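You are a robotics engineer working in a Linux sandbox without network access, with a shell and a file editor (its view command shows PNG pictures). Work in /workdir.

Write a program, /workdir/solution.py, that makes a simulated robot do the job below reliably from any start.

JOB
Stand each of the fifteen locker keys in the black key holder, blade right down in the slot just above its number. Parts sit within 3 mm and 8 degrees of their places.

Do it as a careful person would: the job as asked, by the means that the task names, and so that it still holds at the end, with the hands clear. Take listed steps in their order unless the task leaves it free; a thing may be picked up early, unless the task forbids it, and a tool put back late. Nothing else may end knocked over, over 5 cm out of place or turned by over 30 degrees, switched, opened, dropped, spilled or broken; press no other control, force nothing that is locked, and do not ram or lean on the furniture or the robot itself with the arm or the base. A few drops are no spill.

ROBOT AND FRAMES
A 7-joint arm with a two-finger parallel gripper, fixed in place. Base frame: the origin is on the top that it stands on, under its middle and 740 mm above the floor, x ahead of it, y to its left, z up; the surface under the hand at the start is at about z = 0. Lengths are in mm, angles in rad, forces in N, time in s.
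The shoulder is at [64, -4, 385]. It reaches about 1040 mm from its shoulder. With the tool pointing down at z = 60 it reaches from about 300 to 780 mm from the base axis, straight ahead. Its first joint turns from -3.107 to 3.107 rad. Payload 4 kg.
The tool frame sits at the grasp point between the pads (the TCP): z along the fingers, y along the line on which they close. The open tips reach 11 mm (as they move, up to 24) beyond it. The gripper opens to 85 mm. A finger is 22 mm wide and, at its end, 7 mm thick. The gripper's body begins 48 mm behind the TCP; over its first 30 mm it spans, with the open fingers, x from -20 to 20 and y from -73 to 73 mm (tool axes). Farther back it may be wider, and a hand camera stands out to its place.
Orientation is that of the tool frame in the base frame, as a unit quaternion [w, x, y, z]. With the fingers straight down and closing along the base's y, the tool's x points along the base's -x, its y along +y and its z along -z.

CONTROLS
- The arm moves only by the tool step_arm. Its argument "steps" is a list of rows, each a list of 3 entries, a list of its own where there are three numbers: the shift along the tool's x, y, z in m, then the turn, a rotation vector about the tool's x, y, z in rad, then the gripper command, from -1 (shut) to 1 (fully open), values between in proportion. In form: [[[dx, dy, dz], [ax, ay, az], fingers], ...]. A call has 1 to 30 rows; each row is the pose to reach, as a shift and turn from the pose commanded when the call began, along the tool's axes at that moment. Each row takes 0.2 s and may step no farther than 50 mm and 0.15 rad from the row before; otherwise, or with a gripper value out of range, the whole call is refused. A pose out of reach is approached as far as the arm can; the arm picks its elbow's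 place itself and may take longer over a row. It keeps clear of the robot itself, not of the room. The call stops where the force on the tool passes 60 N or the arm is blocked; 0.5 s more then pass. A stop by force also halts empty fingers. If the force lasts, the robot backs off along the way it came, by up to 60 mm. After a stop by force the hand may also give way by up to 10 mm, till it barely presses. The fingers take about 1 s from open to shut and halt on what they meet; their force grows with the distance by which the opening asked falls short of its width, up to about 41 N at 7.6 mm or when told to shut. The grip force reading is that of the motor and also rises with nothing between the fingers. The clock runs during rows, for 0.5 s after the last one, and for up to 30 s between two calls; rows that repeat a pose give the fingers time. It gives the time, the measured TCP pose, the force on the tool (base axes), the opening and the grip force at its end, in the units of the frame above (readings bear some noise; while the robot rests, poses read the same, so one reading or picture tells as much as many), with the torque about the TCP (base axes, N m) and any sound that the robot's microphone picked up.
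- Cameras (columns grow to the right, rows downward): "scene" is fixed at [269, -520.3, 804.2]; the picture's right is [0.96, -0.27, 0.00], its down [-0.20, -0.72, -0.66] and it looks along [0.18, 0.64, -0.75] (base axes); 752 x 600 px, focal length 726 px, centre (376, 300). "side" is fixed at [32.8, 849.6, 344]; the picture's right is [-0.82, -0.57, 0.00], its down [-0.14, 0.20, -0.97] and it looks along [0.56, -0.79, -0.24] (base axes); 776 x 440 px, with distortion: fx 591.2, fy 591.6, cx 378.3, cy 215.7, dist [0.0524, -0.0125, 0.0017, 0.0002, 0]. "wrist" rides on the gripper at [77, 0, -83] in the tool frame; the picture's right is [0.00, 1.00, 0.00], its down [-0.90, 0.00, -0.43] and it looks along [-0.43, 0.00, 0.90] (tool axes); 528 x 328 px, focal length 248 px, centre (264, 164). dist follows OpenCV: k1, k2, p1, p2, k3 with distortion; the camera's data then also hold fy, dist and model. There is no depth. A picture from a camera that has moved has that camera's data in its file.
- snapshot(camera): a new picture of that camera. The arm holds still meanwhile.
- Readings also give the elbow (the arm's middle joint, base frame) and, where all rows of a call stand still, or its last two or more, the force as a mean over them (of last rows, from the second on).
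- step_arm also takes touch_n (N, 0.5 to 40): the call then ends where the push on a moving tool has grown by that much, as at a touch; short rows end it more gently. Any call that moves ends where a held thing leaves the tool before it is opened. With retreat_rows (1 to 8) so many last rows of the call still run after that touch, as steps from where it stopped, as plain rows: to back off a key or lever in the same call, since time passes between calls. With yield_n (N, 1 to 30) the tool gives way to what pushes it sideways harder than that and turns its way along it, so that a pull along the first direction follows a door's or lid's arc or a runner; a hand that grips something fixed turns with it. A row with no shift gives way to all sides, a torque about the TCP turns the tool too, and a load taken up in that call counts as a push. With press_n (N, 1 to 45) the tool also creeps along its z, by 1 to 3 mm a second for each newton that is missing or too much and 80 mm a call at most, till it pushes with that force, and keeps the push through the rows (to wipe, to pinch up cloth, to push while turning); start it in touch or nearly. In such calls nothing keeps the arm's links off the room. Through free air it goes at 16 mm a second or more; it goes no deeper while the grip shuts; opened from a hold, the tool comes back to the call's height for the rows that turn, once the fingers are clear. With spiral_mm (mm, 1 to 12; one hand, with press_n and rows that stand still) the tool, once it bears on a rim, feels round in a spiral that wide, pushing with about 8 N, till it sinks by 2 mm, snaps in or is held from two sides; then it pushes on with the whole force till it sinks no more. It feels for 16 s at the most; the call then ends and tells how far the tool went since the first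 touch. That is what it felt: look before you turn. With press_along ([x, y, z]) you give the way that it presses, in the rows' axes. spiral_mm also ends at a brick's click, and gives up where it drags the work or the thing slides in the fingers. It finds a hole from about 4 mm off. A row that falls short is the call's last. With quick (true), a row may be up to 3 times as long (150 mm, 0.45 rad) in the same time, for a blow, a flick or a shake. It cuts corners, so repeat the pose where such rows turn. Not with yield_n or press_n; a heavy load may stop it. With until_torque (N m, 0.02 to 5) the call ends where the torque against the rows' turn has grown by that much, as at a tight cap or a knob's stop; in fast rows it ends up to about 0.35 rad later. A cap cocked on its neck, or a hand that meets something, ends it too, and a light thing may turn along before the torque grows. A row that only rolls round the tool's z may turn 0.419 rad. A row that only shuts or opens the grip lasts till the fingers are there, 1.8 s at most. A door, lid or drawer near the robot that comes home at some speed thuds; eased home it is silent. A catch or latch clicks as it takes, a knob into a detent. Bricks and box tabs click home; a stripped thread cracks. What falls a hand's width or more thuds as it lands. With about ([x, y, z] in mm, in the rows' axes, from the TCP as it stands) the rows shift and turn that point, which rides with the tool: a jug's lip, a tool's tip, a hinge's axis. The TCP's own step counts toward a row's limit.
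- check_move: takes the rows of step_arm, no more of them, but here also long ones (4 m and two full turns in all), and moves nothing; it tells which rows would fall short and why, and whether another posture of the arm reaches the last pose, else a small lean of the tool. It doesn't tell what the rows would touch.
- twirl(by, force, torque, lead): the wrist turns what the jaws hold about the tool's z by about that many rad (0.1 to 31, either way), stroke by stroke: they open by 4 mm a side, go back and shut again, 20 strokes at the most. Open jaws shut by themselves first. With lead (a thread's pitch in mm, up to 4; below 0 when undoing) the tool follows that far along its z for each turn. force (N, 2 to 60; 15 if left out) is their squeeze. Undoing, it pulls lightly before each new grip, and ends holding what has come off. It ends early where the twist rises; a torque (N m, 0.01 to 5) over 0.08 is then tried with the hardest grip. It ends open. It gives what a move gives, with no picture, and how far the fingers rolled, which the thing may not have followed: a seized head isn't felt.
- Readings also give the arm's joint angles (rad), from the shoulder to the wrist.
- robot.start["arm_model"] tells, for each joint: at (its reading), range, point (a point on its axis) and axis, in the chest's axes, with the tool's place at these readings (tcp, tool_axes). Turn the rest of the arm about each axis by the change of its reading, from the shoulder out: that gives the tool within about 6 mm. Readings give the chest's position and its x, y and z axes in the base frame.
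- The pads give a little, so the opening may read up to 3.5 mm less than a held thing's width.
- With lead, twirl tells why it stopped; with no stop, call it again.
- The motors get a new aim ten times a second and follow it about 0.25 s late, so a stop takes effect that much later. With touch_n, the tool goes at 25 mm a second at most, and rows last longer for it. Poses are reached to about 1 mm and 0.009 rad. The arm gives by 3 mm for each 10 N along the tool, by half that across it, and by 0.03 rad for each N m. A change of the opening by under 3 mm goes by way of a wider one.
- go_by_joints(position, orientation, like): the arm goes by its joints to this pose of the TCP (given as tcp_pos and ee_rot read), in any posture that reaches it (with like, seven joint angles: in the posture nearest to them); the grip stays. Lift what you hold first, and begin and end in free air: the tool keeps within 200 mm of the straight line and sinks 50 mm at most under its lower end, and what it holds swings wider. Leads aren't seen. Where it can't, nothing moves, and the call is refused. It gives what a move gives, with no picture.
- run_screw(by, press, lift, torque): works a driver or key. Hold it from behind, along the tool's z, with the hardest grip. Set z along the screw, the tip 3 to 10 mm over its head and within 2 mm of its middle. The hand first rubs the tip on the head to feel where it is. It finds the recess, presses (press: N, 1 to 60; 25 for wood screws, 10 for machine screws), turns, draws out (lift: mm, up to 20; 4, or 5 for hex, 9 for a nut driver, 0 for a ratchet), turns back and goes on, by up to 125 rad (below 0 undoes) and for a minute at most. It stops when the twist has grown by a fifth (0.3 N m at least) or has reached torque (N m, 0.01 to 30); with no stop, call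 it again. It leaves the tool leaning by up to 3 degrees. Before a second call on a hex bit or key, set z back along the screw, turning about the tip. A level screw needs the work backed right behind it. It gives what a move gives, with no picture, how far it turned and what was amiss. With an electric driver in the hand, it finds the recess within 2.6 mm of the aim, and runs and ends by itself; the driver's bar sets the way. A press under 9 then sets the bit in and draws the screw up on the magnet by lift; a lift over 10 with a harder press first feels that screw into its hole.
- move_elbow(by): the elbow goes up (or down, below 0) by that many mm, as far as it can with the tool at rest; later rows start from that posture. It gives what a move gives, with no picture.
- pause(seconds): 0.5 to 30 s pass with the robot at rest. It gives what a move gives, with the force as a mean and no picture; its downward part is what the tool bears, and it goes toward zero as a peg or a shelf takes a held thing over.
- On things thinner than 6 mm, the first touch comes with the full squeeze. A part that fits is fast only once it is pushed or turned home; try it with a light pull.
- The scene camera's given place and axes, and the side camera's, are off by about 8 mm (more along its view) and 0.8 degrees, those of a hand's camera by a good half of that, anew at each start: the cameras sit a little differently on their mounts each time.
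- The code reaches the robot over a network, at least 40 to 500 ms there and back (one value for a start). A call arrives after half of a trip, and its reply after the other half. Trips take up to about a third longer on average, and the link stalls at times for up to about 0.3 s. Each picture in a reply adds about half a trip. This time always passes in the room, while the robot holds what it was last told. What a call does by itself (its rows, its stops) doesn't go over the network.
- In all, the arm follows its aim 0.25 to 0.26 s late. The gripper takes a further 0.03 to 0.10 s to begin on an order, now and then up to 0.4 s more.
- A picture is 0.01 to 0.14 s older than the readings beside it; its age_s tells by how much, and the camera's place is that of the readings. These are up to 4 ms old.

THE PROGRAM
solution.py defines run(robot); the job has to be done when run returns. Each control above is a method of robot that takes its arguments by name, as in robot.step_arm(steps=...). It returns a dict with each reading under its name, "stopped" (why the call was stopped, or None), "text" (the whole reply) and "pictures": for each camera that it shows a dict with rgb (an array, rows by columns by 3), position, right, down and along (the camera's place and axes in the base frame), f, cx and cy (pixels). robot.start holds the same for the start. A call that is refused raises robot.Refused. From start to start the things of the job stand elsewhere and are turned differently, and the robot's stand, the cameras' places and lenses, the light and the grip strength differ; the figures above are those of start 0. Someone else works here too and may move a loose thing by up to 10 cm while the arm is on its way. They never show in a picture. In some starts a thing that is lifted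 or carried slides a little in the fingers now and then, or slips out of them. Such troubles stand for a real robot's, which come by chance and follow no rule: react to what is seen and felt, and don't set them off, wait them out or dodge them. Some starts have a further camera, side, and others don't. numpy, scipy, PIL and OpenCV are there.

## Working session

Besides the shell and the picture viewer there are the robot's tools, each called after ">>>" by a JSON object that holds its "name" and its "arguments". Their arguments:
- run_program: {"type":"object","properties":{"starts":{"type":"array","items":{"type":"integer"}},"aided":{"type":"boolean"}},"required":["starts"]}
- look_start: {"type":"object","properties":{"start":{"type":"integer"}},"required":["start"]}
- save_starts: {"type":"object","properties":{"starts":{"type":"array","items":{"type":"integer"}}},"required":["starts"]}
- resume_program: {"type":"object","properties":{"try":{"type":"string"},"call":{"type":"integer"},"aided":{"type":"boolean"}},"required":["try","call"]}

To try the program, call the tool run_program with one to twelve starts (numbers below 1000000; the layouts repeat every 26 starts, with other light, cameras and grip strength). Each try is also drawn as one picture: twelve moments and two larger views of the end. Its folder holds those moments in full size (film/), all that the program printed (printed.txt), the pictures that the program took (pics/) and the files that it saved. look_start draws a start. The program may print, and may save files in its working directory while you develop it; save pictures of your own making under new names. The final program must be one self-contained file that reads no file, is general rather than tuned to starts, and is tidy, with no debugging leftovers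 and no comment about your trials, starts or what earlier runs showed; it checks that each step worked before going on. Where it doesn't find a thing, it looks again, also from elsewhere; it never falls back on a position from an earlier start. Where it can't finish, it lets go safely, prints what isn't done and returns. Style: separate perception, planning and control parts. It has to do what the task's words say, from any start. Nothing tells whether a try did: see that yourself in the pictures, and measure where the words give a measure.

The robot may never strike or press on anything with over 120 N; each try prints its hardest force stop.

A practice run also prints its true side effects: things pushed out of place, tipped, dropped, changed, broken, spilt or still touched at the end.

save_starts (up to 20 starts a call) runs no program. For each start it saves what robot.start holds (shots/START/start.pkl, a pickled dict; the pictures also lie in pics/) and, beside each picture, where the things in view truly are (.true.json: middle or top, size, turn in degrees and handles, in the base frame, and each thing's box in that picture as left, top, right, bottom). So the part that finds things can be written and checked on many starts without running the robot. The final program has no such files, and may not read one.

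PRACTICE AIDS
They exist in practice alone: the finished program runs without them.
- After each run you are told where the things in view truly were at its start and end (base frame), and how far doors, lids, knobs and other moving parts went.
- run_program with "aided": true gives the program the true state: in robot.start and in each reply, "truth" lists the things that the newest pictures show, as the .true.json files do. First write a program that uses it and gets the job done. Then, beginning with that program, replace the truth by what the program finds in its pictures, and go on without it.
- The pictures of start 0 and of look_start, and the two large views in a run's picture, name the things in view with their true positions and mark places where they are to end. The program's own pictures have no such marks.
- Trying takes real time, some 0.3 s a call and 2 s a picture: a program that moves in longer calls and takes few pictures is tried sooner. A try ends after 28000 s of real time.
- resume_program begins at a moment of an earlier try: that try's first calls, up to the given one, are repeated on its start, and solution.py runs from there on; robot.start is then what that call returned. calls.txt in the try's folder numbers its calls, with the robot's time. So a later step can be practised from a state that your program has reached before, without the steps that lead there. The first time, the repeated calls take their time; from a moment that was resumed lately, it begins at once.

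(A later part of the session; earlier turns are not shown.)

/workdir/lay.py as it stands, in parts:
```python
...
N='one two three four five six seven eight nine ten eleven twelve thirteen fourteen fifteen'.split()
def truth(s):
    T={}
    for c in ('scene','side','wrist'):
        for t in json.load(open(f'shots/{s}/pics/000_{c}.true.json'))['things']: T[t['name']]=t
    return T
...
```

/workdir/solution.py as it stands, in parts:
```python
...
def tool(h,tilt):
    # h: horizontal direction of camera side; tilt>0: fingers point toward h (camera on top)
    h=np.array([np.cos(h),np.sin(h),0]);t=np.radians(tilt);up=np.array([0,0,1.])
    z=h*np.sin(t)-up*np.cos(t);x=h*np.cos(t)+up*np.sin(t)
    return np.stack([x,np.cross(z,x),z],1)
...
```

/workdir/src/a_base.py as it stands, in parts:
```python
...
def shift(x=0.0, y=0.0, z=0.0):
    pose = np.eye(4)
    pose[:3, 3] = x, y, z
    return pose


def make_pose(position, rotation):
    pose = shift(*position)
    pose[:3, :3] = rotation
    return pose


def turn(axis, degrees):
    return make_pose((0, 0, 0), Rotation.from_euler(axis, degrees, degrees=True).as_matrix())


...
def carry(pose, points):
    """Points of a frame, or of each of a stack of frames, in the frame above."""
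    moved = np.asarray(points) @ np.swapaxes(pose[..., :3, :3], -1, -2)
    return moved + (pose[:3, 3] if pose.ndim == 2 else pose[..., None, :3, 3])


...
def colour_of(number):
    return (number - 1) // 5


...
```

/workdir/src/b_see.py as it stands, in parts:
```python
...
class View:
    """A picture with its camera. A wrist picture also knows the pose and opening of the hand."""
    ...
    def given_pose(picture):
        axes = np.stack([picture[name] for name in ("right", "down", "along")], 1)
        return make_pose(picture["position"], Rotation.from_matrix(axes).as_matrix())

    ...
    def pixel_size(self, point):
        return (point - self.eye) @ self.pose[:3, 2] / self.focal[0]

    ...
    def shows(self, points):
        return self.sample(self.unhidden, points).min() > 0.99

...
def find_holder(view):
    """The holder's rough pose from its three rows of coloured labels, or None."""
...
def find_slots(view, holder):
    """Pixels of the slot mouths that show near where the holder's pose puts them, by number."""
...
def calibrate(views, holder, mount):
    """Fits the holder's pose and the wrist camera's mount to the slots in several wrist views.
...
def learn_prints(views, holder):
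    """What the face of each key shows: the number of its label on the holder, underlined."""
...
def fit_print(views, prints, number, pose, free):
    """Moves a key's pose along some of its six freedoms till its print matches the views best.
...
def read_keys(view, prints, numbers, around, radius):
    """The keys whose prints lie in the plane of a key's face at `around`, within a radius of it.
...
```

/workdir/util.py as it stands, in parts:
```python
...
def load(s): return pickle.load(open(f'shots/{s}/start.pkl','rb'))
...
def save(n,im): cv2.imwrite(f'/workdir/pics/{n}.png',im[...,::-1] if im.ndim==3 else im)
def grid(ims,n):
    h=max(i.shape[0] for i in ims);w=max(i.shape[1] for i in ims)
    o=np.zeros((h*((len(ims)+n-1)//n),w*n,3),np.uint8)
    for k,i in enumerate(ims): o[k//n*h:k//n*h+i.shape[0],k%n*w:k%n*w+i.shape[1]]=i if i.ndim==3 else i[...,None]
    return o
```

```bash
cd /workdir && cat simplan.py util.py lay.py && cat solution.py
```

```text
exec(''.join(open(f'src/{n}.py').read() for n in ('a_base','b_see','c_plan')))
from util import load
from lay import truth,N
import pickle,time,sys
np.set_printoptions(precision=2,suppress=True,linewidth=170)
H=pickle.load(open('holders.pkl','rb'))
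def desc(g):
    z=g.tool[:3,2];y=g.tool[:3,1];return f"s{np.degrees(np.arctan2(y[1],y[0])):.0f}l{np.degrees(np.arcsin(-g.tool[2,0])):.0f}"
def sim(s,rng=None):
    d=load(s);arm=Arm(d);q=np.array(d['joint angles']);T=truth(s)
    w=World(H[s],inv(arm.forward(q)[0])@View.given_pose(d['pictures']['wrist']));P=Planner(arm,w)
    for n in NUMBERS:
        t=T[f'locker {N[n-1]} key'];w.loose[n]=shift(*t['centre'])@turn('z',t['yaw'])@shift(y=12)
    if rng:
        for n in NUMBERS:
            for _ in range(50):
                a=rng.uniform(0,6.3);r=rng.uniform(30,100);K=shift(r*np.cos(a),r*np.sin(a))@w.loose[n]@turn('z',rng.uniform(-40,40))
                pts=np.concatenate([surface_points(*b,5) for b in key_boxes(K)])
                if min(box_distance(pts,*o).min() for o in w.obstacles(n))>12: w.loose[n]=K;break
    out=[];t0=time.time();tot=0;legs=0
    def go(g,op,held=None):
        nonlocal q,tot,legs
        r=P.route(q,g,op,held)
        if r is None: out.append('NOROUTE');r=[g]
        if len(r)>4: out.append(f'r{len(r)}')
        for x in r: tot+=np.abs(x-q).max();q=x;legs+=1
    for rnd in range(3):
      for n in sorted(w.loose):
        for k in range(3):
            t=P.to_holder(q,n) or P.to_bench(q,n)
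            if t is None: out.append(f'{n}:FAIL({norm(w.loose[n][:2,3]-(60,0)):.0f})');break
            out.append(f"{n}{'' if t.into_holder else '*'}:{desc(t.grasp)}{'B' if t.into_holder and t.goal[:3,2]@w.holder[:3,1]>0 else ''}/{t.cost:.0f}")
            go(t.take_joints,t.grasp.width+12);del w.loose[n]
            go(t.goal_joints,t.grasp.width,inv(t.grasp.tool))
            if t.into_holder: w.standing[n]=t.goal;break
            w.loose[n]=t.goal
    print(s,'LEFT' if w.loose else 'ok',list(w.loose),f'{time.time()-t0:.0f}s travel {tot:.0f} legs {legs}',' '.join(out),flush=True)
if __name__=='__main__':
  for s in eval(sys.argv[1]): sim(s,np.random.default_rng(s+int(sys.argv[2])) if len(sys.argv)>2 else None)
import pickle,numpy as np,cv2,json
def load(s): return pickle.load(open(f'shots/{s}/start.pkl','rb'))
def proj(p,X):
    X=np.asarray(X,float)-p['position']; x=X@p['right'];y=X@p['down'];z=X@p['along']
    x=x/z;y=y/z
    if 'dist' in p:
        k1,k2,p1,p2,k3=p['dist'];r=x*x+y*y;g=1+k1*r+k2*r*r+k3*r**3
        x,y=x*g+2*p1*x*y+p2*(r+2*x*x),y*g+p1*(r+2*y*y)+2*p2*x*y
    u=np.stack([p['f']*x+p['cx'],p.get('fy',p['f'])*y+p['cy']],-1)
    u[z<=0]=-1e4
    return u
def rect(p,x0,x1,y0,y1,z,res):
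    xs,ys=np.meshgrid(np.arange(x0,x1,res),np.arange(y1,y0,-res))
    u=proj(p,np.stack([xs,ys,xs*0+z],-1)).astype(np.float32)-.5
    return cv2.remap(p['rgb'],u[...,0],u[...,1],cv2.INTER_CUBIC)
def back(p,u,z):
    d=p['along']+(u[0]-p['cx'])/p['f']*p['right']+(u[1]-p['cy'])/p['f']*p['down']
    return p['position']+d*(z-p['position'][2])/d[2]
def save(n,im): cv2.imwrite(f'/workdir/pics/{n}.png',im[...,::-1] if im.ndim==3 else im)
def grid(ims,n):
    h=max(i.shape[0] for i in ims);w=max(i.shape[1] for i in ims)
    o=np.zeros((h*((len(ims)+n-1)//n),w*n,3),np.uint8)
    for k,i in enumerate(ims): o[k//n*h:k//n*h+i.shape[0],k%n*w:k%n*w+i.shape[1]]=i if i.ndim==3 else i[...,None]
    return o
import json,numpy as np,cv2,pickle
N='one two three four five six seven eight nine ten eleven twelve thirteen fourteen fifteen'.split()
def truth(s):
    T={}
    for c in ('scene','side','wrist'):
        for t in json.load(open(f'shots/{s}/pics/000_{c}.true.json'))['things']: T[t['name']]=t
    return T
if __name__=='__main__':
  ims=[]
  for s in range(26):
    T=truth(s)
    im=np.full((400,330,3),255,np.uint8)
    P=lambda x,y:(int(80+x/4.6),int(200-y/4.6))
    cv2.circle(im,P(60,0),10,(0,0,0),-1)
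    for r in (300,780): cv2.circle(im,P(60,0),int((r-60)/4.6),(150,150,150),1)
    rs=[];rel=[]
    for n,t in T.items():
        if 'key' not in n or n.split()[1] not in N: print(s,t); continue
        k=N.index(n.split()[1]); x,y,_=t['centre']; a=np.radians(t['yaw']-90)
        col=[(0,180,220),(200,80,0),(0,0,220)][k//5]
        cv2.circle(im,P(x,y),3,col,-1); cv2.line(im,P(x,y),P(x+50*np.cos(a),y+50*np.sin(a)),col,1)
        rs.append(np.hypot(x-60,y)); rel.append((np.degrees(a-np.arctan2(-y,-(x-60)))+180)%360-180)
        if t['tilt']!=90 or t['centre'][2]!=6: print(t)
    cv2.putText(im,str(s),(5,20),0,.7,(0,0,0),2)
    print(s,len(T),len(json.load(open(f'shots/{s}/pics/000_scene.true.json'))['things']),sorted([(int(r),int(q)) for r,q in zip(rs,rel)]))
    ims.append(im)
  ims+= [ims[0]*0]*2
  cv2.imwrite('pics/lay.png',np.vstack([np.hstack(ims[i:i+7]) for i in range(0,28,7)]))
import numpy as np, pickle, time
from scipy.spatial.transform import Rotation as Rot
def quat(R):
    q=Rot.from_matrix(R).as_quat(); return [float(q[3]),*map(float,q[:3])]
def tool(h,tilt):
    # h: horizontal direction of camera side; tilt>0: fingers point toward h (camera on top)
    h=np.array([np.cos(h),np.sin(h),0]);t=np.radians(tilt);up=np.array([0,0,1.])
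    z=h*np.sin(t)-up*np.cos(t);x=h*np.cos(t)+up*np.sin(t)
    return np.stack([x,np.cross(z,x),z],1)
def run(robot):
    log=[]
    def rec(n,r):
        print(n,'|',r['text'].replace('\n','; '),list(r.get('pictures',{})),type(r),type(r.get('pictures')));log.append((n,dict(r)));return r
    def go(p,R,n,cams=('wrist',)):
        t=time.time()
        try: rec(n+' go',robot.go_by_joints(position=list(map(float,p)),orientation=quat(R)))
        except robot.Refused as e: print(n,'refused',e);return
        t1=time.time()
        for c in cams: rec(n,robot.snapshot(camera=c))
        print('real',t1-t,time.time()-t1)
    print([a for a in dir(robot) if not a.startswith('_')])
    C=np.array([566,108,28.]);h=-np.pi/4;b=np.array([np.cos(h),np.sin(h),0])
    S=np.array([32.8,849.6,344])+560*np.array([.5554,-.7948,-.2445])
    hs=np.arctan2(-.5728,-.8197)
    al=np.array([.5554,-.7948,-.2445]);ri=np.array([-.8197,-.5728,0]);dn=np.cross(al,ri)
    S=S+dn*150
    rec('grip',robot.step_arm(steps=[[[0,0,0],[0,0,0],-.34]]))
    go(S,np.stack([ri,np.cross(dn,ri),dn],1),'profile',('side',))
    go(S,np.stack([al,np.cross(dn,al),dn],1),'back',('side',))
    rec('grip',robot.step_arm(steps=[[[0,0,0],[0,0,0],.1]]))
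    rec('back47',robot.snapshot(camera='side'))
    rec('grip',robot.step_arm(steps=[[[0,0,0],[0,0,0],1]]))
    rec('back85',robot.snapshot(camera='side'))
    rec('up',robot.step_arm(steps=[[[0,0,-.04*k],[0,0,0],1] for k in range(1,6)]))
    l=np.array([-b[1],b[0],0])
    def look(n,dh,tilt,dist,roll=0):
        R=tool(h+np.radians(dh),tilt); R=Rot.from_rotvec(b*np.radians(roll)).as_matrix()@R
        cam=C-R@np.array([-.43,0,.903])*dist+R@np.array([-.9,0,-.43])*dist*.2
        go(cam-R@np.array([77,0,-83]),R,n,())
        rec(n+' pause',robot.pause(seconds=.5))
        rec(n,robot.snapshot(camera='wrist'))
    look('c0',0,25,300)
    look('c1',0,25,190)
    look('c2',50,25,200)
    look('c3',-50,25,200)
    look('c4',0,55,200)
    look('c5',0,-5,200)
    look('c6',0,25,200,25)
    look('c7',0,25,200,-25)
    look('c8',0,25,150)
    for k in range(3):
        rec('c8 pause',robot.pause(seconds=.5))
        rec('c8',robot.snapshot(camera='wrist'))
    pickle.dump(log,open('log.pkl','wb'))
```

View /workdir/start0/pics/000_scene.png

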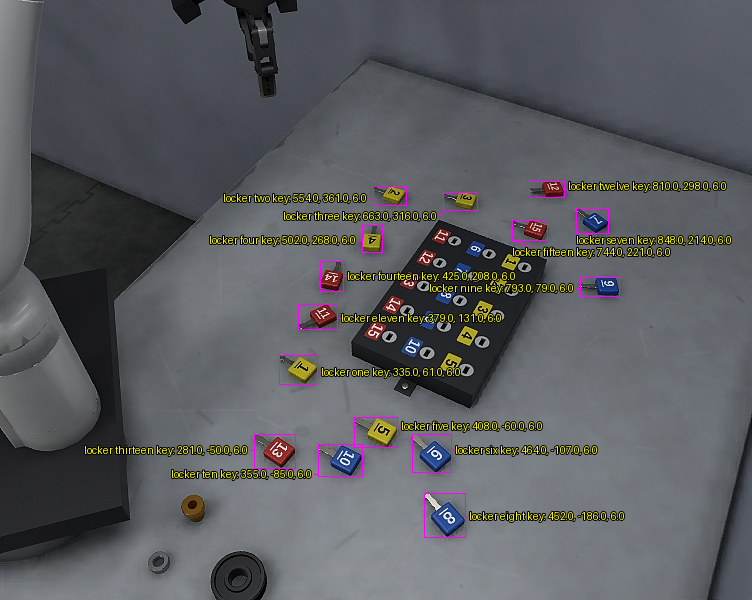

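```bash
cd /workdir && cat cal.py t.py; cat o1 o2; python3 -c "
import pickle
for r in ('004','005'):
    L=pickle.load(open(f'runs/{r}_start0/log.pkl','rb'))
    print([(n,list(d.get('pictures',{}))) for n,d in L])
print(L[0][1]['text']); print(L[1][1]['text']); print(L[2][1]['text']); print(L[-1][1].keys()); print(L[-1][1].get('truth')); print({k:v for k,v in L[-1][1]['pictures']['wrist'].items() if k!='rgb'})
"; cat shots/0/pics/000_scene.true.json | head -c 1500
```

```text
from util import *
from kin import *
from scipy.optimize import least_squares
np.set_printoptions(precision=3,suppress=True,linewidth=150)
L=pickle.load(open('runs/005_start0/log.pkl','rb'))
V=[];m=load(0)['arm_model']
for n,r in L:
    if 'tcp_pos' in r:
        q=r['ee_rot'];R=Rot.from_quat(q[1:]+q[:1]).as_matrix();P=np.array(r['tcp_pos']);J=r['joint angles']
    if 'wrist' in r['pictures']: V.append((r['pictures']['wrist'],P,R,J))
V=V[:9]
A=np.radians(25.5);RC=np.array([[0,1,0],[-np.cos(A),0,-np.sin(A)],[-np.sin(A),0,np.cos(A)]]).T;PC=np.array([76.9,0,-82.8])
def cam(v,x,mode):
    w,P,R,J=v
    if mode=='fk': P,R,_=fk(m,J)
    if mode=='cam': p=w['position'];M=np.stack([w['right'],w['down'],w['along']],1)
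    else: p=P+R@PC;M=R@RC
    p=p+M@x[6:9];M=M@Rot.from_rotvec(x[9:12]).as_matrix()
    return dict(w,position=p,right=M[:,0],down=M[:,1],along=M[:,2],f=w['f']+x[12],cx=w['cx']+x[13],cy=w['cy']+x[14],dist=[x[15],0,0,0,0])
def frame(x):
    b=np.array([np.cos(x[3]),np.sin(x[3]),0]);r=np.array([b[1],-b[0],0]);return x[:3],r,b
def slots(x):
    C,r,b=frame(x);return np.array([C+r*(k%5-2)*x[4]+b*(1-k//5)*x[5] for k in range(15)])
x=np.array([578,91,28,-np.pi/4,53,57]+[0]*10,float)
k=4;g=np.arange(-15*k,15*k+1)/k;a,b_=np.meshgrid(g,-g)
T=((np.hypot(a,b_)<10)&~((abs(a)<6)&(abs(b_)<2.8))).astype(np.float32);T=cv2.GaussianBlur(T,(0,0),2)[14:-14,14:-14]
for it in range(3):
    obs=[];C,r,b=frame(x)
    for i,v in enumerate(V):
        c=cam(v,x,'cam');gr=c['rgb'].min(2).astype(np.float32)
        g=np.arange(-26*k,26*k+1)/k;a,b_=np.meshgrid(g,-g)
        for j,S in enumerate(slots(x)):
            u=proj(c,S+a[...,None]*r+b_[...,None]*b).astype(np.float32)-.5
            im=cv2.remap(gr,u[...,0],u[...,1],cv2.INTER_LINEAR)
            s=cv2.matchTemplate(im,T,cv2.TM_CCOEFF_NORMED);_,mx,_,(px,py)=cv2.minMaxLoc(s)
            if it==2 and i<2: print(round(mx,2),end=" ")
            if mx>.9 and 0<px<len(s)-1 and 0<py<len(s)-1:
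                dx=.5*(s[py,px-1]-s[py,px+1])/(s[py,px-1]+s[py,px+1]-2*mx);dy=.5*(s[py-1,px]-s[py+1,px])/(s[py-1,px]+s[py+1,px]-2*mx)
                h=(len(s)-1)/2
                obs.append((i,j,proj(c,(S+r*(px+dx-h)/k-b*(py+dy-h)/k)[None])[0]))
    def res(y,mode,free):
        z=x.copy();z[free]=y;S=slots(z);U=[proj(cam(v,z,mode),S) for v in V]
        return np.concatenate([U[i][j]-u for i,j,u in obs])
    f=list(range(12));s=least_squares(res,x[f],args=('cam',f),loss='soft_l1',f_scale=.3);x[f]=s.x;print(len(obs),x,s.fun.std())
for mode in ('cam','tcp','fk'):
  for f in (list(range(12)),list(range(13)),list(range(16))):
    s=least_squares(res,x[f],args=(mode,f),loss='soft_l1',f_scale=.3);print(mode,s.x,s.fun.std(),np.median(abs(s.fun)))
pickle.dump(x,open('cal0.pkl','wb'))
C,r,b=frame(x);k=6
a,b_=np.meshgrid(np.arange(-170*k,170*k)/k,-np.arange(-90*k,110*k)/k)
ims=[]
for v in (V[1],V[0],V[8]):
    c=cam(v,x,'cam');u=proj(c,C+a[...,None]*r+b_[...,None]*b).astype(np.float32)-.5
    ims.append(cv2.remap(c['rgb'],u[...,0],u[...,1],cv2.INTER_CUBIC))
im=ims[0];im=(255*(im/255)**.7).astype(np.uint8)
for v in range(-160,170,10): cv2.line(im,((v+170)*k,0),((v+170)*k,3000),(0,110,0),1);cv2.putText(im,str(v),((v+170)*k,12),0,.45,(255,0,0))
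for v in range(-80,110,10): cv2.line(im,(0,(v+90)*k),(3000,(v+90)*k),(0,110,0),1);cv2.putText(im,str(-v),(0,(v+90)*k),0,.45,(255,0,0))
save('a',im)
exec(open('src/a_base.py').read()+open('src/b_see.py').read())
from util import load,save,grid
from lay import truth,N
np.set_printoptions(precision=1,suppress=True,linewidth=170)
ims=[];allk=[];H={};top=[]
for s in range(26):
    d=load(s);V={c:View(p) for c,p in d['pictures'].items()}
    hs={c:find_holder(v) for c,v in V.items()};h=hs['scene'];T=truth(s)
    v=V['scene'];bl=v.blobs(v.cover([box(h,*HOLDER_BODY)],1))
    err=[];ar=[]
    for n in range(1,16):
        t=T[f'locker {N[n-1]} key'];K=shift(*t['centre'])@turn('z',t['yaw'])@shift(y=12)
        e=[(norm(v.on_level(b.middle,7)-K[:3,3]),i) for i,b in enumerate(bl) if b.colour==colour_of(n)];b=bl[min(e)[1]]
        err.append(v.on_level(b.middle,7)-K[:3,3]);ar.append(b.area*v.pixel_size(K[:3,3])**2)
    e=np.median(err,0);h=shift(-e[0],-e[1])@h;yaw=np.degrees(np.arctan2(h[1,0],h[0,0]));h=shift(*h[:3,3])@turn('z',round(yaw/45)*45);H[s]=h
    allk+=[carry(inv(h),np.array(t['centre'])) for n,t in T.items() if 'key' in n]
    print(s,[c for c in hs if hs[c] is not None],round(yaw,1),'base',inv(h)[:2,3],'err',e[:2],round(np.abs(err-e).max(),1),'area',int(min(ar)),int(max(ar)),len(bl),[(n,carry(inv(h),np.array(t['centre']))) for n,t in T.items() if 'key' not in n])
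    if s in (0,5,9,14,17,20):
        im=v.rgb.clip(0,255).astype(np.uint8)
        for b in bl: cv2.polylines(im,[b.outline.astype(np.int32)],True,[(255,255,0),(0,255,255),(255,0,255)][b.colour])
        ims.append(im)
    if s in (1,5,9,12,19,11):
        g=carry(h,plane_grid(800,600,2)+(100,0,-32));im=np.stack([v.sample(v.rgb[...,i],g+[e[0],e[1],0]) for i in range(3)],-1).clip(0,255).astype(np.uint8)
        for x in range(0,800,50): cv2.line(im,(x,0),(x,700),(0,255,0) if x==350 else (0,120,0));cv2.line(im,(0,x),(900,x),(0,255,0) if x==300 else (0,120,0))
        top.append(im)
print(np.min(allk,0),np.max(allk,0));save('a',grid(ims,3));save('b',grid(top,3))
import pickle;pickle.dump(H,open('holders.pkl','wb'))
def tri(obs):
    A=np.zeros((3,3));b=np.zeros(3)
    for s,u in obs:
        v=View(load(s)['pictures']['scene']);r=v.rays(np.array(u,float));M=np.eye(3)-np.outer(r,r);A+=M;b+=M@v.eye
    return np.linalg.solve(A,b)
print('corner ++',tri([(1,(542,470)),(5,(418,139)),(9,(503,392)),(10,(234,323)),(12,(431,86)),(18,(532,474))]))
print('corner +-',tri([(1,(610,310)),(5,(255,124)),(12,(309,203)),(19,(237,490))]))
print('pole',tri([(1,(700,499)),(5,(403,82)),(9,(608,405)),(10,(107,295))]))
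0 ok [] 6s travel 75 legs 169 1:s-0l36/5 2:s-0l32/5 r5 r5 3*:s-0l-16/6 r5 3:s-0l36/4 r5 r5 4:s-0l36/4 r6 r5 5:s-0l36/5 6:s-0l36/5 7*:s90l-24/10 7:s-0l36/4 r5 r6 8:s-0l28/6 r6 9*:s-0l-16/7 r5 9:s-0l36/4 r5 r6 10:s-0l28/5 r5 r6 11:s-0l32/5 r6 12*:s-0l-32/6 r5 12:s-0l36/3 r5 r5 13:s-0l36/5 14:s-0l28/6 r5 r5 15*:s-0l-16/7 r6 r5 15:s-0l28/5 r6
1 ok [] 7s travel 77 legs 160 1:s-0l40/5 2*:s-0l-24/6 2:s-0l36/4 r5 r5 3*:s-0l-24/6 r5 3:s-0l36/4 r5 r5 4:s-0l28/4 r5 5:s-0l36/5 6*:s-0l-40/7 6:s-0l36/5 r6 7*:s-90l32/10 7:s-0l36/4 r6 8*:s-90l-16/9 8:s-0l36/5 r6 9*:s-0l-24/6 r5 9:s-0l36/4 r5 r5 10:s-0l28/6 r6 11:s-0l36/5 r6 12*:s90l-16/9 12:s-0l36/4 r5 13:s-0l36/5 r6 14:s-0l28/6 r5 r5 15:s-0l28/6 r6 r6
2 ok [] 7s travel 73 legs 150 1:s-0l32/5 NOROUTE 2:s-0l32/5 r5 r5 3:s-0l32/5 r5 4:s-0l28/6 5:s-0l40/8 6*:s-0l0/6 r6 6:s-0l32/4 7*:s10l-24/7 7:s-0l36/4 r5 r5 8:s-0l28/5 r6 9*:s180l16/7 r5 9:s-0l28/6 r6 10:s-0l28/7 r5 11:s-0l36/5 r6 12*:s-0l-8/6 r5 12:s-0l36/4 r5 r5 13:s-0l36/5 r6 r5 14*:s-0l-8/6 r5 14:s-0l32/4 r5 15:s-0l28/7 r6 r6
3 ok [] 5s travel 73 legs 157 1:s-0l32/5 r6 2*:s-0l-8/4 2:s-0l36/3 r5 3:s-0l32/5 r6 r6 4:s-0l28/8 r6 5:s-0l32/6 r6 6:s-0l28/5 r6 r6 7*:s-90l24/9 r5 7:s-0l36/3 r5 8:s-0l36/5 r6 r6 9*:s180l16/7 9:s-0l36/4 r6 10:s-0l28/6 r6 r6 11:s-0l36/4 12*:s-0l-40/6 12:s-0l32/4 r5 r5 13:s-0l28/5 14:s-0l28/5 r6 r5 15:s-0l28/7 r6
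4 ok [] 7s travel 69 legs 148 1:s-0l32/6 2:s-0l28/4 r5 3*:s-0l0/5 r5 r5 3:s-0l36/4 4:s-0l32/5 NOROUTE r6 5:s-0l36/5 r6 6:s-0l36/5 r6 r6 7*:s-0l-48/7 7:s-0l36/4 r5 r5 8:s-0l28/6 r6 9*:s20l-40/9 9:s-0l36/4 r5 r5 10:s-0l32/5 r6 11:s-0l36/5 r6 12*:s10l-32/7 12:s-0l36/3 r5 13:s-0l36/5 r5 14:s-0l32/4 r5 r5 15*:s-10l-8/8 15:s-0l36/4 r6
5 ok [] 6s travel 78 legs 177 1:s-0l36/6 2*:s-0l-8/6 2:s-0l36/3 r5 3:s-0l32/4 r5 r5 4:s-0l32/5 r6 5:s-0l36/5 r5 6:s-0l32/5 r6 r6 7*:s-90l40/10 r6 r5 7:s-0l36/4 r5 8:s-0l28/6 r6 9*:s-0l-24/7 9:s-0l36/5 r5 r5 10:s-0l32/5 r6 r6 11:s-0l32/5 r6 12*:s-90l24/9 r5 r5 12:s-0l36/4 r5 r5 13:s-0l44/6 r5 14:s-0l40/4 r5 r5 15*:s-0l-32/7 r5 r5 15:s-0l36/4 r5 r5
6 ok [] 5s travel 72 legs 138 1:s-0l32/5 r5 2:s-0l28/5 r5 r5 3*:s-0l-8/5 3:s-0l36/4 r5 r5 4:s-0l28/5 5:s-0l36/5 6:s-0l28/5 r6 r6 7*:s10l-32/7 7:s-0l36/4 r5 r5 8:s-0l28/5 r6 9*:s-0l-40/6 9:s-0l32/4 r5 10:s-0l36/5 11:s-0l36/5 12*:s-90l32/10 r5 r5 12:s-0l36/4 r5 13:s-0l28/5 14:s-0l28/6 15*:s-90l8/9 r5 15:s-0l36/4
7 ok [] 6s travel 76 legs 152 1:s-0l32/5 r6 2*:s10l-24/6 2:s-0l36/4 r5 3*:s-0l-32/5 3:s-0l36/4 4:s-0l28/6 r5 5:s-0l36/5 6:s-0l28/7 r6 7*:s-90l24/9 7:s-0l36/3 r5 8:s-0l36/5 r6 r6 9*:s-0l-24/7 9:s-0l36/4 r5 r6 10:s-0l32/6 r6 r6 11:s-0l32/5 12*:s20l-48/9 12:s-0l36/4 r5 r5 13:s-0l36/4 14:s-0l28/5 r5 r5 15*:s-0l-24/8 r6 15:s-0l32/5 r6
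8 ok [] 6s travel 73 legs 164 1:s-0l36/5 r5 2*:s-0l-8/5 2:s-0l36/3 r5 3*:s-0l-32/6 r5 3:s-0l36/4 r5 4:s-0l28/4 r5 r5 5:s-0l36/4 6:s-0l36/5 r6 r6 7*:s20l-48/9 7:s-0l36/4 r5 r6 8:s-0l32/5 9*:s-0l-16/7 r6 9:s-0l36/4 r5 10:s-0l36/5 r6 11:s-0l36/5 r6 12*:s10l-40/8 r5 12:s-0l36/4 r5 r5 13:s-0l36/5 14:s-0l28/5 r5 r5 15*:s-0l-24/7 r5 r5 15:s-0l32/4 r5
9 ok [] 10s travel 75 legs 143 1:s-0l32/5 NOROUTE 2*:s-0l-24/5 2:s-0l36/4 r5 r5 3*:s-0l-16/6 3:s-0l36/4 r5 r5 4:s-0l28/4 r5 r5 5:s-0l28/6 r5 6:s-0l36/5 7*:s20l-40/9 7:s-0l32/4 r5 r5 8:s-0l28/6 r6 9*:s180l16/7 r5 9:s-0l36/5 r5 10:s-0l32/5 r5 11:s-0l28/5 r5 12*:s-0l-24/6 12:s-0l36/4 r5 13:s-0l36/5 NOROUTE 14:s-0l28/6 r5 r5 15*:s-0l-8/7 r6 15:s-0l28/4 r6
10 ok [] 6s travel 71 legs 145 1:s-0l36/4 r5 2*:s-0l-8/4 2:s-0l36/3 r5 3:s-0l32/5 r6 4:s-0l32/4 r5 r5 5:s-0l36/5 6:s-0l28/5 r6 7*:s90l-24/10 r5 7:s-0l36/4 r5 8:s-0l28/5 9*:s-0l-40/7 9:s-0l32/4 r5 10:s-0l36/5 r6 r6 11:s-0l36/5 r6 12*:s-0l8/5 r6 12:s-0l36/3 r6 13:s-0l36/5 14:s-0l28/6 r6 r6 15*:s-90l16/8 r5 15:s-0l36/4
11 ok [] 8s travel 80 legs 155 1:s-0l32/5 2*:s-90l16/8 2:s-0l36/4 r6 3*:s-0l-16/5 3:s-0l36/4 4*:s90l-24/7 4:s-0l36/4 r5 5:s-0l36/4 r5 r5 6:s-0l36/4 r6 7*:s20l-40/9 7:s-0l36/4 8:s-0l32/6 r6 9*:s-0l-24/7 r6 9:s-0l36/4 r5 10:s-0l36/5 r6 11*:s-90l8/8 11:s-0l40/4 12*:s-0l-32/6 12:s-0l40/4 r5 13:s-0l36/5 r6 14:s-0l28/7 15*:s-0l-16/6 r6 r5 15:s-0l36/4 r5 r6
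12 LEFT [1, 2, 3] 7s travel 64 legs 98 1:FAIL(444) 2:FAIL(124) 3:FAIL(105) 4:s-0l36/6 r5 5:s-0l32/5 6:s-0l36B/11 r6 7:s-0l32B/10 r6 8*:s180l-8/11 8:s-0l40B/10 9:s-0l28/7 r6 10:s-0l32/6 r6 r6 11*:s180l16/11 r5 11:s-0l40B/9 12:s-0l44B/9 r6 13*:s180l0/11 13:s-0l40B/10 14:s-0l32/7 15:s-0l32/5 1:FAIL(444) 2:FAIL(124) 3:FAIL(105) 1:FAIL(444) 2:FAIL(124) 3:FAIL(105)
13 ok [] 7s travel 72 legs 151 1:s-0l40/5 2:s-0l28/7 r6 3:s-0l28/5 r5 r5 4:s-0l28/6 5:s-0l32/5 6:s-0l36/6 r6 7*:s-0l-32/6 r5 7:s-0l36/4 r5 r5 8:s-0l36/6 r6 9*:s-0l-24/6 r5 9:s-0l36/4 r5 r5 10:s-0l28/6 r6 11:s-0l36/5 NOROUTE 12*:s10l-32/8 12:s-0l36/4 r5 r5 13*:s-0l16/6 r6 13:s-0l32/4 14:s-0l28/5 r5 r5 15*:s-0l-16/8 r6 r5 15:s-0l28/5 r6
14 ok [] 8s travel 75 legs 167 1:s-0l36/5 r5 r5 2*:s-0l0/6 2:s-0l36/4 3:s-0l32/5 r6 r6 4:s-0l32/4 r5 r5 5:s-0l36/5 6:s-0l36/6 r6 7*:s90l-24/9 r5 7:s-0l36/4 r5 8:s-0l32/6 NOROUTE r6 9*:s-0l-24/6 r5 9:s-0l36/4 r5 r5 10:s-0l28/6 11:s-0l28/6 r6 r6 12*:s-0l-40/6 12:s-0l36/4 r5 r5 13:s-0l36/5 r6 r6 14*:s-0l0/5 r5 14:s-0l36/3 r5 15*:s90l0/9 r6 r5 15:s-0l28/4 r6
15 ok [] 6s travel 73 legs 165 1:s-0l36/5 2*:s-0l-32/6 2:s-0l36/4 r5 r5 3:s-0l32/5 r5 r5 4:s-0l28/4 r5 r5 5:s-0l36/5 r6 6:s-0l28/5 r6 7*:s-0l-48/7 7:s-0l32/4 r5 8:s-0l32/6 r6 9*:s-0l-32/7 r5 r5 9:s-0l36/4 r5 10:s-0l32/5 r6 11:s-0l36/5 r6 12*:s10l-24/7 12:s-0l32/4 r5 13:s-0l32/5 r6 r6 14:s-0l28/5 r5 15*:s-90l16/8 r5 r5 15:s-0l36/4 r5 r5
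16 ok [] 8s travel 79 legs 170 1:s-0l36/5 2*:s-0l-24/6 2:s-0l36/4 r5 r5 3*:s-0l-16/6 r5 3:s-0l36/4 r5 r5 4:s-0l28/6 r6 5:s-0l36/5 6:s-0l36/6 r6 r6 7*:s-0l-24/6 7:s-0l36/4 r5 r5 8:s-0l28/6 r6 r6 9*:s-0l-24/7 9:s-0l36/4 r5 r5 10:s-0l28/6 r6 r6 11:s-0l36/5 r6 12*:s20l-24/8 12:s-0l36/4 r5 13:s-0l28/6 14*:s-0l0/6 r5 14:s-0l32/3 r5 15*:s180l16/8 r5 r5 15:s-0l28/6 r6
17 ok [] 7s travel 73 legs 140 1:s-0l36/5 2:s-0l28/4 r5 r5 3*:s-0l0/5 3:s-0l32/4 r5 4:s-0l28/6 r6 5:s-0l36/5 6:s-0l36/5 r6 7*:s-0l-32/6 7:s-0l28/4 r5 8:s-0l36/6 9*:s90l-16/9 r6 9:s-0l36/4 NOROUTE 10:s-0l32/5 11:s-0l36/5 r6 12*:s-0l-48/7 12:s-0l32/4 r5 r5 13:s-0l36/5 r6 14:s-0l28/5 r5 15*:s90l-16/9 r6 15:s-0l32/4 r5 r5
18 ok [] 10s travel 67 legs 143 1:s-0l36/4 2*:s-0l-24/6 r5 2:s-0l32/4 r5 r5 3:s-0l32/5 r5 r5 4:s-0l28/5 r5 5:s-0l36/5 6:s-0l36/5 7*:s10l-40/7 7:s-0l32/4 r5 r5 8:s-0l36/6 NOROUTE 9*:s-0l-16/6 9:s-0l36/4 NOROUTE 10:s-0l28/5 r10 11:s-0l36/5 r6 12*:s10l-32/7 12:s-0l36/4 r5 r5 13:s-0l36/5 14:s-0l28/6 r5 r5 15*:s-0l-16/7 r6 15:s-0l28/5 r6
19 ok [] 6s travel 76 legs 156 1:s-0l32/5 2*:s-0l-16/5 2:s-0l40/4 r5 r5 3:s-0l32/4 r6 4:s-0l28/7 r5 r5 5*:s-0l32/7 r6 5:s-0l32/4 6:s-0l28/6 r6 r6 7*:s-0l-48/6 7:s-0l36/4 r6 8:s-0l28/6 r6 r6 9*:s-0l-16/6 9:s-0l36/4 r6 10:s-0l28/6 r6 11:s-0l36/5 12*:s-0l-40/6 12:s-0l36/4 r5 r5 13:s-0l32/5 14:s-0l28/5 r6 r5 15*:s-0l-16/7 r6 15:s-0l28/5 r6
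20 ok [] 5s travel 67 legs 149 1:s-0l36/6 r6 r5 2:s-0l28/4 r5 r5 3:s-0l32/4 r5 r5 4:s-0l28/5 5:s-0l36/4 6:s-0l36/4 r5 7*:s10l-40/8 r5 7:s-0l36/4 r5 r5 8*:s-0l8/6 8:s-0l36/3 9*:s20l-40/9 r5 9:s-0l36/4 r5 10:s-0l36/5 11:s-0l32/6 12*:s-90l32/9 12:s-0l36/4 r6 13:s-0l44/5 r5 r5 14:s-0l28/6 r6 15*:s-0l-32/7 r5 15:s-0l36/4 r5
21 ok [] 7s travel 78 legs 145 1:s-0l40/5 r5 2:s-0l36/5 r6 3:s-0l32/6 4:s-0l28/6 r6 r5 5:s-0l28/7 6:s-0l32/6 7*:s-0l-24/6 7:s-0l36/4 r5 r5 8:s-0l32/6 9*:s180l16/8 r5 9:s-0l28/6 r6 10:s-0l28/7 11:s-0l28/5 r6 12*:s-0l-8/6 r6 12:s-0l32/4 r5 13:s-0l36/6 r6 14*:s-0l-8/6 r5 14:s-0l28/4 r5 r6 15*:s10l8/9 15:s-0l28/6 r6
22 ok [] 6s travel 76 legs 163 1:s-0l28/6 2*:s-0l-8/6 r7 2:s-0l36/3 r5 3:s-0l28/5 r5 4:s-0l36/5 r6 5:s-0l36/5 r5 6:s-0l32/5 r6 r6 7*:s-0l-32/7 r5 7:s-0l36/4 r5 r5 8:s-0l28/6 9*:s-0l-32/7 r6 9:s-0l32/5 r5 10:s-0l28/5 r5 11:s-0l36/5 r6 12*:s-0l-40/6 12:s-0l36/4 r5 r5 13:s-0l44/5 r5 14:s-0l28/5 r5 r5 15*:s-0l-32/7 r5 r5 15:s-0l36/4 r5 r5
23 ok [] 7s travel 73 legs 150 1:s-0l32/5 2*:s-0l-16/5 2:s-0l36/4 r5 3:s-0l28/5 r5 r5 4:s-0l32/5 r5 5:s-0l28/5 r5 6:s-0l28/5 r6 7*:s-90l32/10 r5 NOROUTE 7:s-0l36/4 r5 r5 8:s-0l28/6 r6 9*:s180l16/7 9:s-0l36/5 r5 10:s-0l32/5 r6 r6 11:s-0l32/6 r6 12*:s10l-48/8 12:s-0l32/4 r5 13:s-0l36/5 14:s-0l28/5 r5 r5 15*:s-0l-32/6 15:s-0l32/4 r5 r5
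24 ok [] 8s travel 69 legs 168 1:s-0l32/5 2:s-0l32/5 r5 r5 3*:s-0l-16/6 r5 3:s-0l36/4 r5 r5 4:s-0l28/5 r6 5:s-0l28/5 NOROUTE 6*:s90l0/9 6:s-0l36/4 r5 7*:s-0l-32/7 r5 r5 7:s-0l36/4 r5 8:s-0l28/6 r6 9*:s-0l-24/6 r5 r5 9:s-0l36/4 r5 r5 10:s-0l32/7 r6 r6 11:s-0l36/5 r6 12*:s-0l-16/5 12:s-0l36/3 r5 13:s-0l36/5 r6 14:s-0l28/6 r5 r5 15*:s-0l-16/7 r6 15:s-0l28/4 r6
25 ok [] 7s travel 72 legs 163 1:s-0l32/5 r5 2*:s10l-16/7 2:s-0l32/4 r5 3*:s-0l0/5 r5 3:s-0l36/4 r6 4:s-0l28/8 5:s-0l36/5 6*:s-0l0/7 r5 6:s-0l36/4 r5 7*:s-0l-32/6 r5 7:s-0l36/4 r5 r5 8:s-0l32/6 r6 9*:s-0l-24/6 9:s-0l36/4 r5 r5 10:s-0l28/6 r6 11:s-0l36/5 r6 12*:s-0l-32/6 12:s-0l36/3 r5 r5 13:s-0l36/5 r6 14:s-0l28/4 r5 r5 15*:s-0l-16/7 r6 15:s-0l28/4 r6
[('step', []), ('check', []), ('high go', []), ('high', ['wrist']), ('high', ['scene']), ('mid go', []), ('mid', ['wrist']), ('low go', []), ('low', ['wrist']), ('place go', []), ('place', ['wrist']), ('place', ['scene']), ('place', ['side']), ('low0 go', []), ('low0', ['wrist']), ('low-20 go', []), ('low-20', ['wrist']), ('key6 go', []), ('key6', ['wrist']), ('key6 tilt go', []), ('key6 tilt', ['wrist']), ('key6 tilt', ['scene']), ('profile go', []), ('profile', ['side']), ('front go', []), ('front', ['side']), ('grip', []), ('grip0', ['side']), ('grip0', ['wrist']), ('grip', []), ('grip-0.15', ['side']), ('grip-0.15', ['wrist']), ('grip', []), ('grip-0.34', ['side']), ('grip-0.34', ['wrist']), ('grip', []), ('grip-1', ['side']), ('grip-1', ['wrist'])]
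[('grip', []), ('profile go', []), ('profile', ['side']), ('back go', []), ('back', ['side']), ('grip', []), ('back47', ['side']), ('grip', []), ('back85', ['side']), ('up', []), ('c0 go', []), ('c0 pause', []), ('c0', ['wrist']), ('c1 go', []), ('c1 pause', []), ('c1', ['wrist']), ('c2 go', []), ('c2 pause', []), ('c2', ['wrist']), ('c3 go', []), ('c3 pause', []), ('c3', ['wrist']), ('c4 go', []), ('c4 pause', []), ('c4', ['wrist']), ('c5 go', []), ('c5 pause', []), ('c5', ['wrist']), ('c6 go', []), ('c6 pause', []), ('c6', ['wrist']), ('c7 go', []), ('c7 pause', []), ('c7', ['wrist']), ('c8 go', []), ('c8 pause', []), ('c8', ['wrist']), ('c8 pause', []), ('c8', ['wrist']), ('c8 pause', []), ('c8', ['wrist']), ('c8 pause', []), ('c8', ['wrist'])]
time: 1.4
tcp_pos: [373.3, 366.2, 262.2]
ee_rot: [0.0, 0.0, 1.0, 0.0]
ft_force: [0.3, 0.5, -0.5]
mean force: [0.06, 0.17, -0.08]
torque: [-0.02, -0.01, 0.02]
gripper_width: 28.0
grasp_force: 0.1
joint angles: [0.764, 0.555, -0.147, 1.6, 0.093, 0.993, 2.201]
elbow: [222.9, 148.9, 743.1]
joints allow a turn about the tool's z of: [6.283, -1.745]
chest position: [-0.1, -0.1, 384.9]
chest axes: [[1.0, 0.0, 0.0], [0.0, 1.0, 0.0], [0.0, 0.0, 1.0]]
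time: 3.8
tcp_pos: [322.5, 434.9, 61.8]
ee_rot: [-0.037, -0.298, 0.947, 0.115]
ft_force: [0.2, -0.6, -0.1]
torque: [0.02, 0.01, 0.0]
gripper_width: 28.0
grasp_force: 0.0
joint angles: [0.504, 1.042, -0.62, 1.714, 0.628, 0.506, 2.36]
elbow: [379.4, 168.9, 599.6]
chest position: [-0.1, -0.1, 384.9]
chest axes: [[1.0, 0.0, 0.0], [0.0, 1.0, 0.0], [0.0, 0.0, 1.0]]
taken
dict_keys(['stopped', 'text', 'taken', 'truth', 'pictures'])
[{'name': 'locker one key', 'centre': [335.0, 61.0, 6.0], 'size': [28.0, 12.0, 54.0], 'yaw': -141.0, 'tilt': 90, 'foot_top_z': [0.0, 12.0]}, {'name': 'locker two key', 'centre': [554.0, 361.0, 6.0], 'size': [28.0, 12.0, 54.0], 'yaw': -133.0, 'tilt': 90, 'foot_top_z': [0.0, 12.0]}, {'name': 'locker three key', 'centre': [663.0, 316.0, 6.0], 'size': [28.0, 12.0, 54.0], 'yaw': -125.0, 'tilt': 90, 'foot_top_z': [0.0, 12.0]}, {'name': 'locker four key', 'centre': [502.0, 268.0, 6.0], 'size': [28.0, 12.0, 54.0], 'yaw': 157.0, 'tilt': 90, 'foot_top_z': [0.0, 12.0]}, {'name': 'locker five key', 'centre': [408.0, -60.0, 6.0], 'size': [28.0, 12.0, 54.0], 'yaw': -136.0, 'tilt': 90, 'foot_top_z': [0.0, 12.0]}, {'name': 'locker six key', 'centre': [464.0, -107.0, 6.0], 'size': [28.0, 12.0, 54.0], 'yaw': -153.0, 'tilt': 90, 'foot_top_z': [0.0, 12.0]}, {'name': 'locker seven key', 'centre': [848.0, 214.0, 6.0], 'size': [28.0, 12.0, 54.0], 'yaw': -159.0, 'tilt': 90, 'foot_top_z': [0.0, 12.0]}, {'name': 'locker eight key', 'centre': [452.0, -186.0, 6.0], 'size': [28.0, 12.0, 54.0], 'yaw': -159.0, 'tilt': 90, 'foot_top_z': [0.0, 12.0]}, {'name': 'locker nine key', 'centre': [793.0, 79.0, 6.0], 'size': [28.0, 12.0, 54.0], 'yaw': -108.0, 'tilt': 90, 'foot_top_z': [0.0, 12.0]}, {'name': 'locker ten key', 'centre': [355.0, -85.0, 6.0], 'size': [28.0, 12.0, 54.0], 'yaw': -135.0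, 'tilt': 90, 'foot_top_z': [0.0, 12.0]}, {'name': 'locker eleven key', 'centre': [379.0, 131.0, 6.0], 'size': [28.0, 12.0, 54.0], 'yaw': -73.0, 'tilt': 90, 'foot_top_z': [0.0, 12.0]}, {'name': 'locker twelve key', 'centre': [810.0, 298.0, 6.0], 'size': [28.0, 12.0, 54.0], 'yaw': -101.0, 'tilt': 90, 'foot_top_z': [0.0, 12.0]}, {'name': 'locker thirteen key', 'centre': [281.0, -50.0, 6.0], 'size': [28.0, 12.0, 54.0], 'yaw': -141.0, 'tilt': 90, 'foot_top_z': [0.0, 12.0]}, {'name': 'locker fourteen key', 'centre': [425.0, 208.0, 6.0], 'size': [28.0, 12.0, 54.0], 'yaw': 149.0, 'tilt': 90, 'foot_top_z': [0.0, 12.0]}, {'name': 'locker fifteen key', 'centre': [744.0, 221.0, 6.0], 'size': [28.0, 12.0, 54.0], 'yaw': -133.0, 'tilt': 90, 'foot_top_z': [0.0, 12.0]}, {'name': 'brass bush', 'centre': [181.0, -110.0, 14.0], 'size': [25.0, 24.0, 28.0], 'yaw': -135.0, 'tilt': 0, 'foot_top_z': [0.0, 28.0]}]
{'position': array([546. , 128.6, 177.9]), 'right': array([-0.7061, -0.7081,  0.0012]), 'down': array([-0.7081,  0.7061,  0.0049]), 'along': array([-0.0043,  0.0026, -1.    ]), 'f': 247.6, 'cx': 264.0, 'cy': 164.0, 'age_s': 0.047}
{"time_s": 0.0, "things": [{"name": "locker one key", "centre": [335.0, 61.0, 6.0], "size": [28.0, 12.0, 54.0], "yaw": -141.0, "tilt": 90, "foot_top_z": [0.0, 12.0], "box": [279, 355, 317, 384]}, {"name": "locker two key", "centre": [554.0, 361.0, 6.0], "size": [28.0, 12.0, 54.0], "yaw": -133.0, "tilt": 90, "foot_top_z": [0.0, 12.0], "box": [373, 186, 406, 205]}, {"name": "locker three key", "centre": [663.0, 316.0, 6.0], "size": [28.0, 12.0, 54.0], "yaw": -125.0, "tilt": 90, "foot_top_z": [0.0, 12.0], "box": [443, 192, 477, 210]}, {"name": "locker four key", "centre": [502.0, 268.0, 6.0], "size": [28.0, 12.0, 54.0], "yaw": 157.0, "tilt": 90, "foot_top_z": [0.0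, 12.0], "box": [362, 225, 382, 252]}, {"name": "locker five key", "centre": [408.0, -60.0, 6.0], "size": [28.0, 12.0, 54.0], "yaw": -136.0, "tilt": 90, "foot_top_z": [0.0, 12.0], "box": [354, 417, 397, 447]}, {"name": "locker six key", "centre": [464.0, -107.0, 6.0], "size": [28.0, 12.0, 54.0], "yaw": -153.0, "tilt": 90, "foot_top_z": [0.0, 12.0], "box": [412, 434, 451, 472]}, {"name": "locker seven key", "centre": [848.0, 214.0, 6.0], "size": [28.0, 12.0, 54.0], "yaw": -159.0, "tilt": 90, "foot_top_z": [0.0, 12.0], "box": [576, 208, 608, 233]}, {"name": "locker eight key", "centre": [452.0, -186.0, 6.0], "size": [28.0, 12.0, 54.0], "yaw": -159.0, "tilt": 90, "foot_top_z": [0.0, 12.0], "box": [424, 493, 465, 537]}, {"name": "locker nine key", "centre": [793.0, 79.0, 6.0], "size": [28.0, 12.0, 54.0], "yaw": -108.0, "til
```

```bash
cd /workdir && cat > dev.py <<'E'
exec(''.join(open(f'/workdir/src/{n}.py').read() for n in ('a_base','b_see','c_plan')))
from util import load,save,grid
from lay import truth,N
import pickle,time,sys
np.set_printoptions(precision=2,suppress=True,linewidth=170)
def tp(r):
    w,x,y,z=r['ee_rot'];return make_pose(r['tcp_pos'],Rotation.from_quat([x,y,z,w]).as_matrix())
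def d6(a,b):
    s=inv(a)@b;return np.r_[s[:3,3],np.degrees(Rotation.from_matrix(s[:3,:3]).as_rotvec())]
def truekeys(s):
    T=truth(s%26);return {n:shift(*(t:=T[f'locker {N[n-1]} key'])['centre'])@turn('z',t['yaw'])@shift(y=12) for n in NUMBERS}
E
cat > t.py <<'E'
from dev import *
d=load(0);mount=inv(tp(d))@View.given_pose(d['pictures']['wrist'])
def views(r):
    V=[]
    for n,x in pickle.load(open(f'runs/{r}_start0/log.pkl','rb')):
        if 'tcp_pos' in x: T=tp(x);op=x['gripper_width']
        if 'wrist' in x['pictures']: V.append((n,View(x['pictures']['wrist'],T,mount,op)))
    return V
V=[v for n,v in views('005')][:9]
h=find_holder(V[0]);print(h[:3,3]);print([find_holder(v) is not None for v in V])
t=time.time()
for sub in (range(9),[0,1,4,5,6,7],[0,2,3,4,5],[0,1,6,7]):
  h2,m2=h,mount
  for v in V: v.pose=v.tool@mount
  for i in range(2):
    h2,m2,n=calibrate([V[i] for i in sub],h2,mount);print(h2[:3,3],d6(h,h2)[5],d6(mount,m2),n,[len(find_slots(V[i],h2)) for i in sub],time.time()-t)
for i in range(2): h,m2,n=calibrate(V,h,mount)
mount=m2
P=learn_prints(V,h);save('a',cv2.resize(grid([(P[n]*200+30).clip(0,255).astype(np.uint8) for n in NUMBERS],5),None,fx=4,fy=4))
K=truekeys(0)
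for name,v in views('005')[:9]+views('004'):
    o=[]
    for n in NUMBERS:
        if v.shows(carry(K[n],PRINT_GRID)):
            t=time.time();c=colour_of(n);k=read_keys(v,P,range(5*c+1,5*c+6),shift(*K[n][:2,3]+(3,-2),h[2,3]-26),8)
            o.append(f"{n}@{v.pixel_size(K[n][:3,3]):.2f}:"+(','.join(f"{'' if m==n else 'WRONG'+str(m)}{d6(K[n],p)[[0,1,5]].round(1)}{fit_print([v],P,m,p,(0,1,5))[0]:.2f}" for m,p in k.items()) or 'MISS'))
    print(name,' '.join(o),round(time.time()-t,2))
E
python3 t.py
```

```text
[575.59  92.38  32.  ]
[True, True, True, True, True, True, True, True, True]
[576.46  88.18  32.  ] -0.0007413623069641956 [ 1.42 -1.08 -2.27  0.37  0.16 -0.01] 9 [15, 15, 11, 11, 15, 10, 13, 13, 10] 1.0800471305847168
[576.46  88.18  31.99] -0.0025512129873144925 [ 1.42 -1.07 -2.27  0.37  0.16 -0.01] 9 [15, 15, 11, 11, 15, 10, 13, 13, 10] 2.156141757965088
[576.27  87.96  32.01] -0.018020062839204674 [ 1.66 -1.24 -2.27  0.35  0.17  0.01] 6 [15, 15, 15, 10, 13, 13] 2.8485889434814453
[576.27  87.95  32.01] -0.019703375086285644 [ 1.66 -1.24 -2.27  0.35  0.17  0.01] 6 [15, 15, 15, 10, 13, 13] 3.5377395153045654
[576.48  88.15  32.  ] 0.023968448845054103 [ 1.21 -1.02 -2.24  0.39  0.2   0.  ] 5 [15, 11, 11, 15, 10] 4.112429618835449
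[576.48  88.15  31.98] 0.023945776379406588 [ 1.21 -1.01 -2.23  0.39  0.2   0.  ] 5 [15, 11, 11, 15, 10] 4.6979804039001465
[575.47  88.73  32.02] -0.025576298216483533 [ 1.66 -0.08 -2.24  0.36  0.17 -0.  ] 4 [15, 15, 13, 13] 5.175308465957642
[575.47  88.72  32.01] -0.032405055674175884 [ 1.67 -0.09 -2.24  0.36  0.17  0.  ] 4 [15, 15, 13, 13] 5.668829917907715
c0 1@1.32:[ 0.3 -0.4  0.1]0.96 3@1.31:[ 0.5 -0.9 -0.4]0.96 4@1.31:[ 0.4 -0.7  0.3]0.96 5@1.31:[-0.4  0.1 -0. ]0.97 6@1.31:[ 0.   0.2 -0.6]0.95 7@1.30:[ 0.2 -1.2 -0.1]0.95 8@1.31:MISS 10@1.32:[-0.4 -0.1 -0.5]0.92 12@1.30:[-0.2 -0.6  0.3]0.92 13@1.32:[ 0.6  0.3 -0.4]0.93 14@1.31:[ 0.2 -0.6  0.4]0.93 15@1.30:[-0.8 -0.8 -0.3]0.92 0.15
c1 1@0.87:[ 0.3 -0.7 -0.4]0.98 4@0.87:[ 0.3 -0.9  0.2]0.98 15@0.86:MISS 0.14
c2 4@0.91:[ 0.1 -0.3  0.2]0.98 6@0.91:[ 0.5  1.2 -0.5]0.99 11@0.91:MISS 0.16
c3 1@0.91:[ 0.5 -0.1 -0.4]0.98 11@0.91:[ 0.4 -0.5  0. ]0.97 14@0.91:[ 0.  -0.2  0.5]0.95 15@0.90:[-0.2 -0.7 -0.2]0.96 0.15
c4 5@0.94:MISS 6@1.08:MISS 7@1.16:[ 1.2 -1.8 -0. ]0.90 8@1.18:[-0.6  0.6  0.3]0.89 9@1.27:[-0.2 -1.3 -0.3]0.86 15@1.00:[-0.4 -1.3 -0. ]0.88 0.14
c5 1@1.14:[ 0.1 -0.2  0.1]0.94 3@1.03:[ 0.9 -1.   0.2]0.95 4@1.20:[ 0.3 -0.4 -0.3]0.94 14@1.23:[-0.1 -0.5  0.5]0.90 0.13
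c6 3@1.26:[ 0.9 -0.8 -0.8]0.92 4@1.00:[ 0.3 -0.6 -0.1]0.95 7@1.35:[ 0.8 -1.1 -0.6]0.90 12@1.42:[ 0.1 -1.   0.1]0.81 15@1.24:[-0.3 -0.8 -0.5]0.87 0.14
c7 5@1.29:[-0.5 -0.  -0.1]0.92 6@1.29:[-0.1 -0.  -1. ]0.90 8@1.40:[-0.8 -0.  -0.1]0.87 10@1.39:[-0.3 -0.1 -1.5]0.80 13@1.44:[ 0.8  0.2 -0.5]0.84 14@0.97:[ 0.5 -0.4  0.6]0.95 0.14
c8  0.14
high 1@1.34:[ 0.6 -0.9 -0.8]0.95 3@1.34:[ 1.1 -0.8 -0.7]0.95 4@1.34:[ 0.7 -0.7  0.8]0.89 5@1.34:[ 0.1 -0.6  0.6]0.93 6@1.34:[ 0.7 -0.3 -0.4]0.94 10@1.34:[ 0.1 -0.8 -0.3]0.92 12@1.33:[ 0.7 -1.1  0.1]0.91 13@1.34:[ 1.2 -0.5 -0.4]0.93 14@1.34:[ 0.6 -0.6  0.2]0.93 15@1.33:[ 0.1 -0.8 -0.2]0.88 0.15
mid 15@0.85:MISS 0.15
low  0.16
place 9@1.07:[ 0.4 -0.6  0.1]0.93 0.14
low0  0.15
low-20 1@0.86:[-0.3  0.3 -1. ]0.90 4@0.96:[-0.1 -0.3  0.3]0.91 14@1.00:[-0.5 -0.4 -0.4]0.87 0.13
key6 5@0.70:[-0.1 -0.4  0.5]0.97 6@0.59:[ 0.6 -0.  -0.8]0.96 8@0.48:[0.  0.1 0.1]0.97 0.13
key6 tilt 1@1.24:MISS 5@0.78:[-0.  -0.1  1.3]0.82 6@0.55:[ 0.5 -0.2 -0.6]0.96 8@0.34:[-0.2  0.1  0.3]0.97 11@1.41:MISS 14@1.56:MISS 0.1
grip0  0.11
grip-0.15  0.11
grip-0.34  0.11
grip-1  0.12
```

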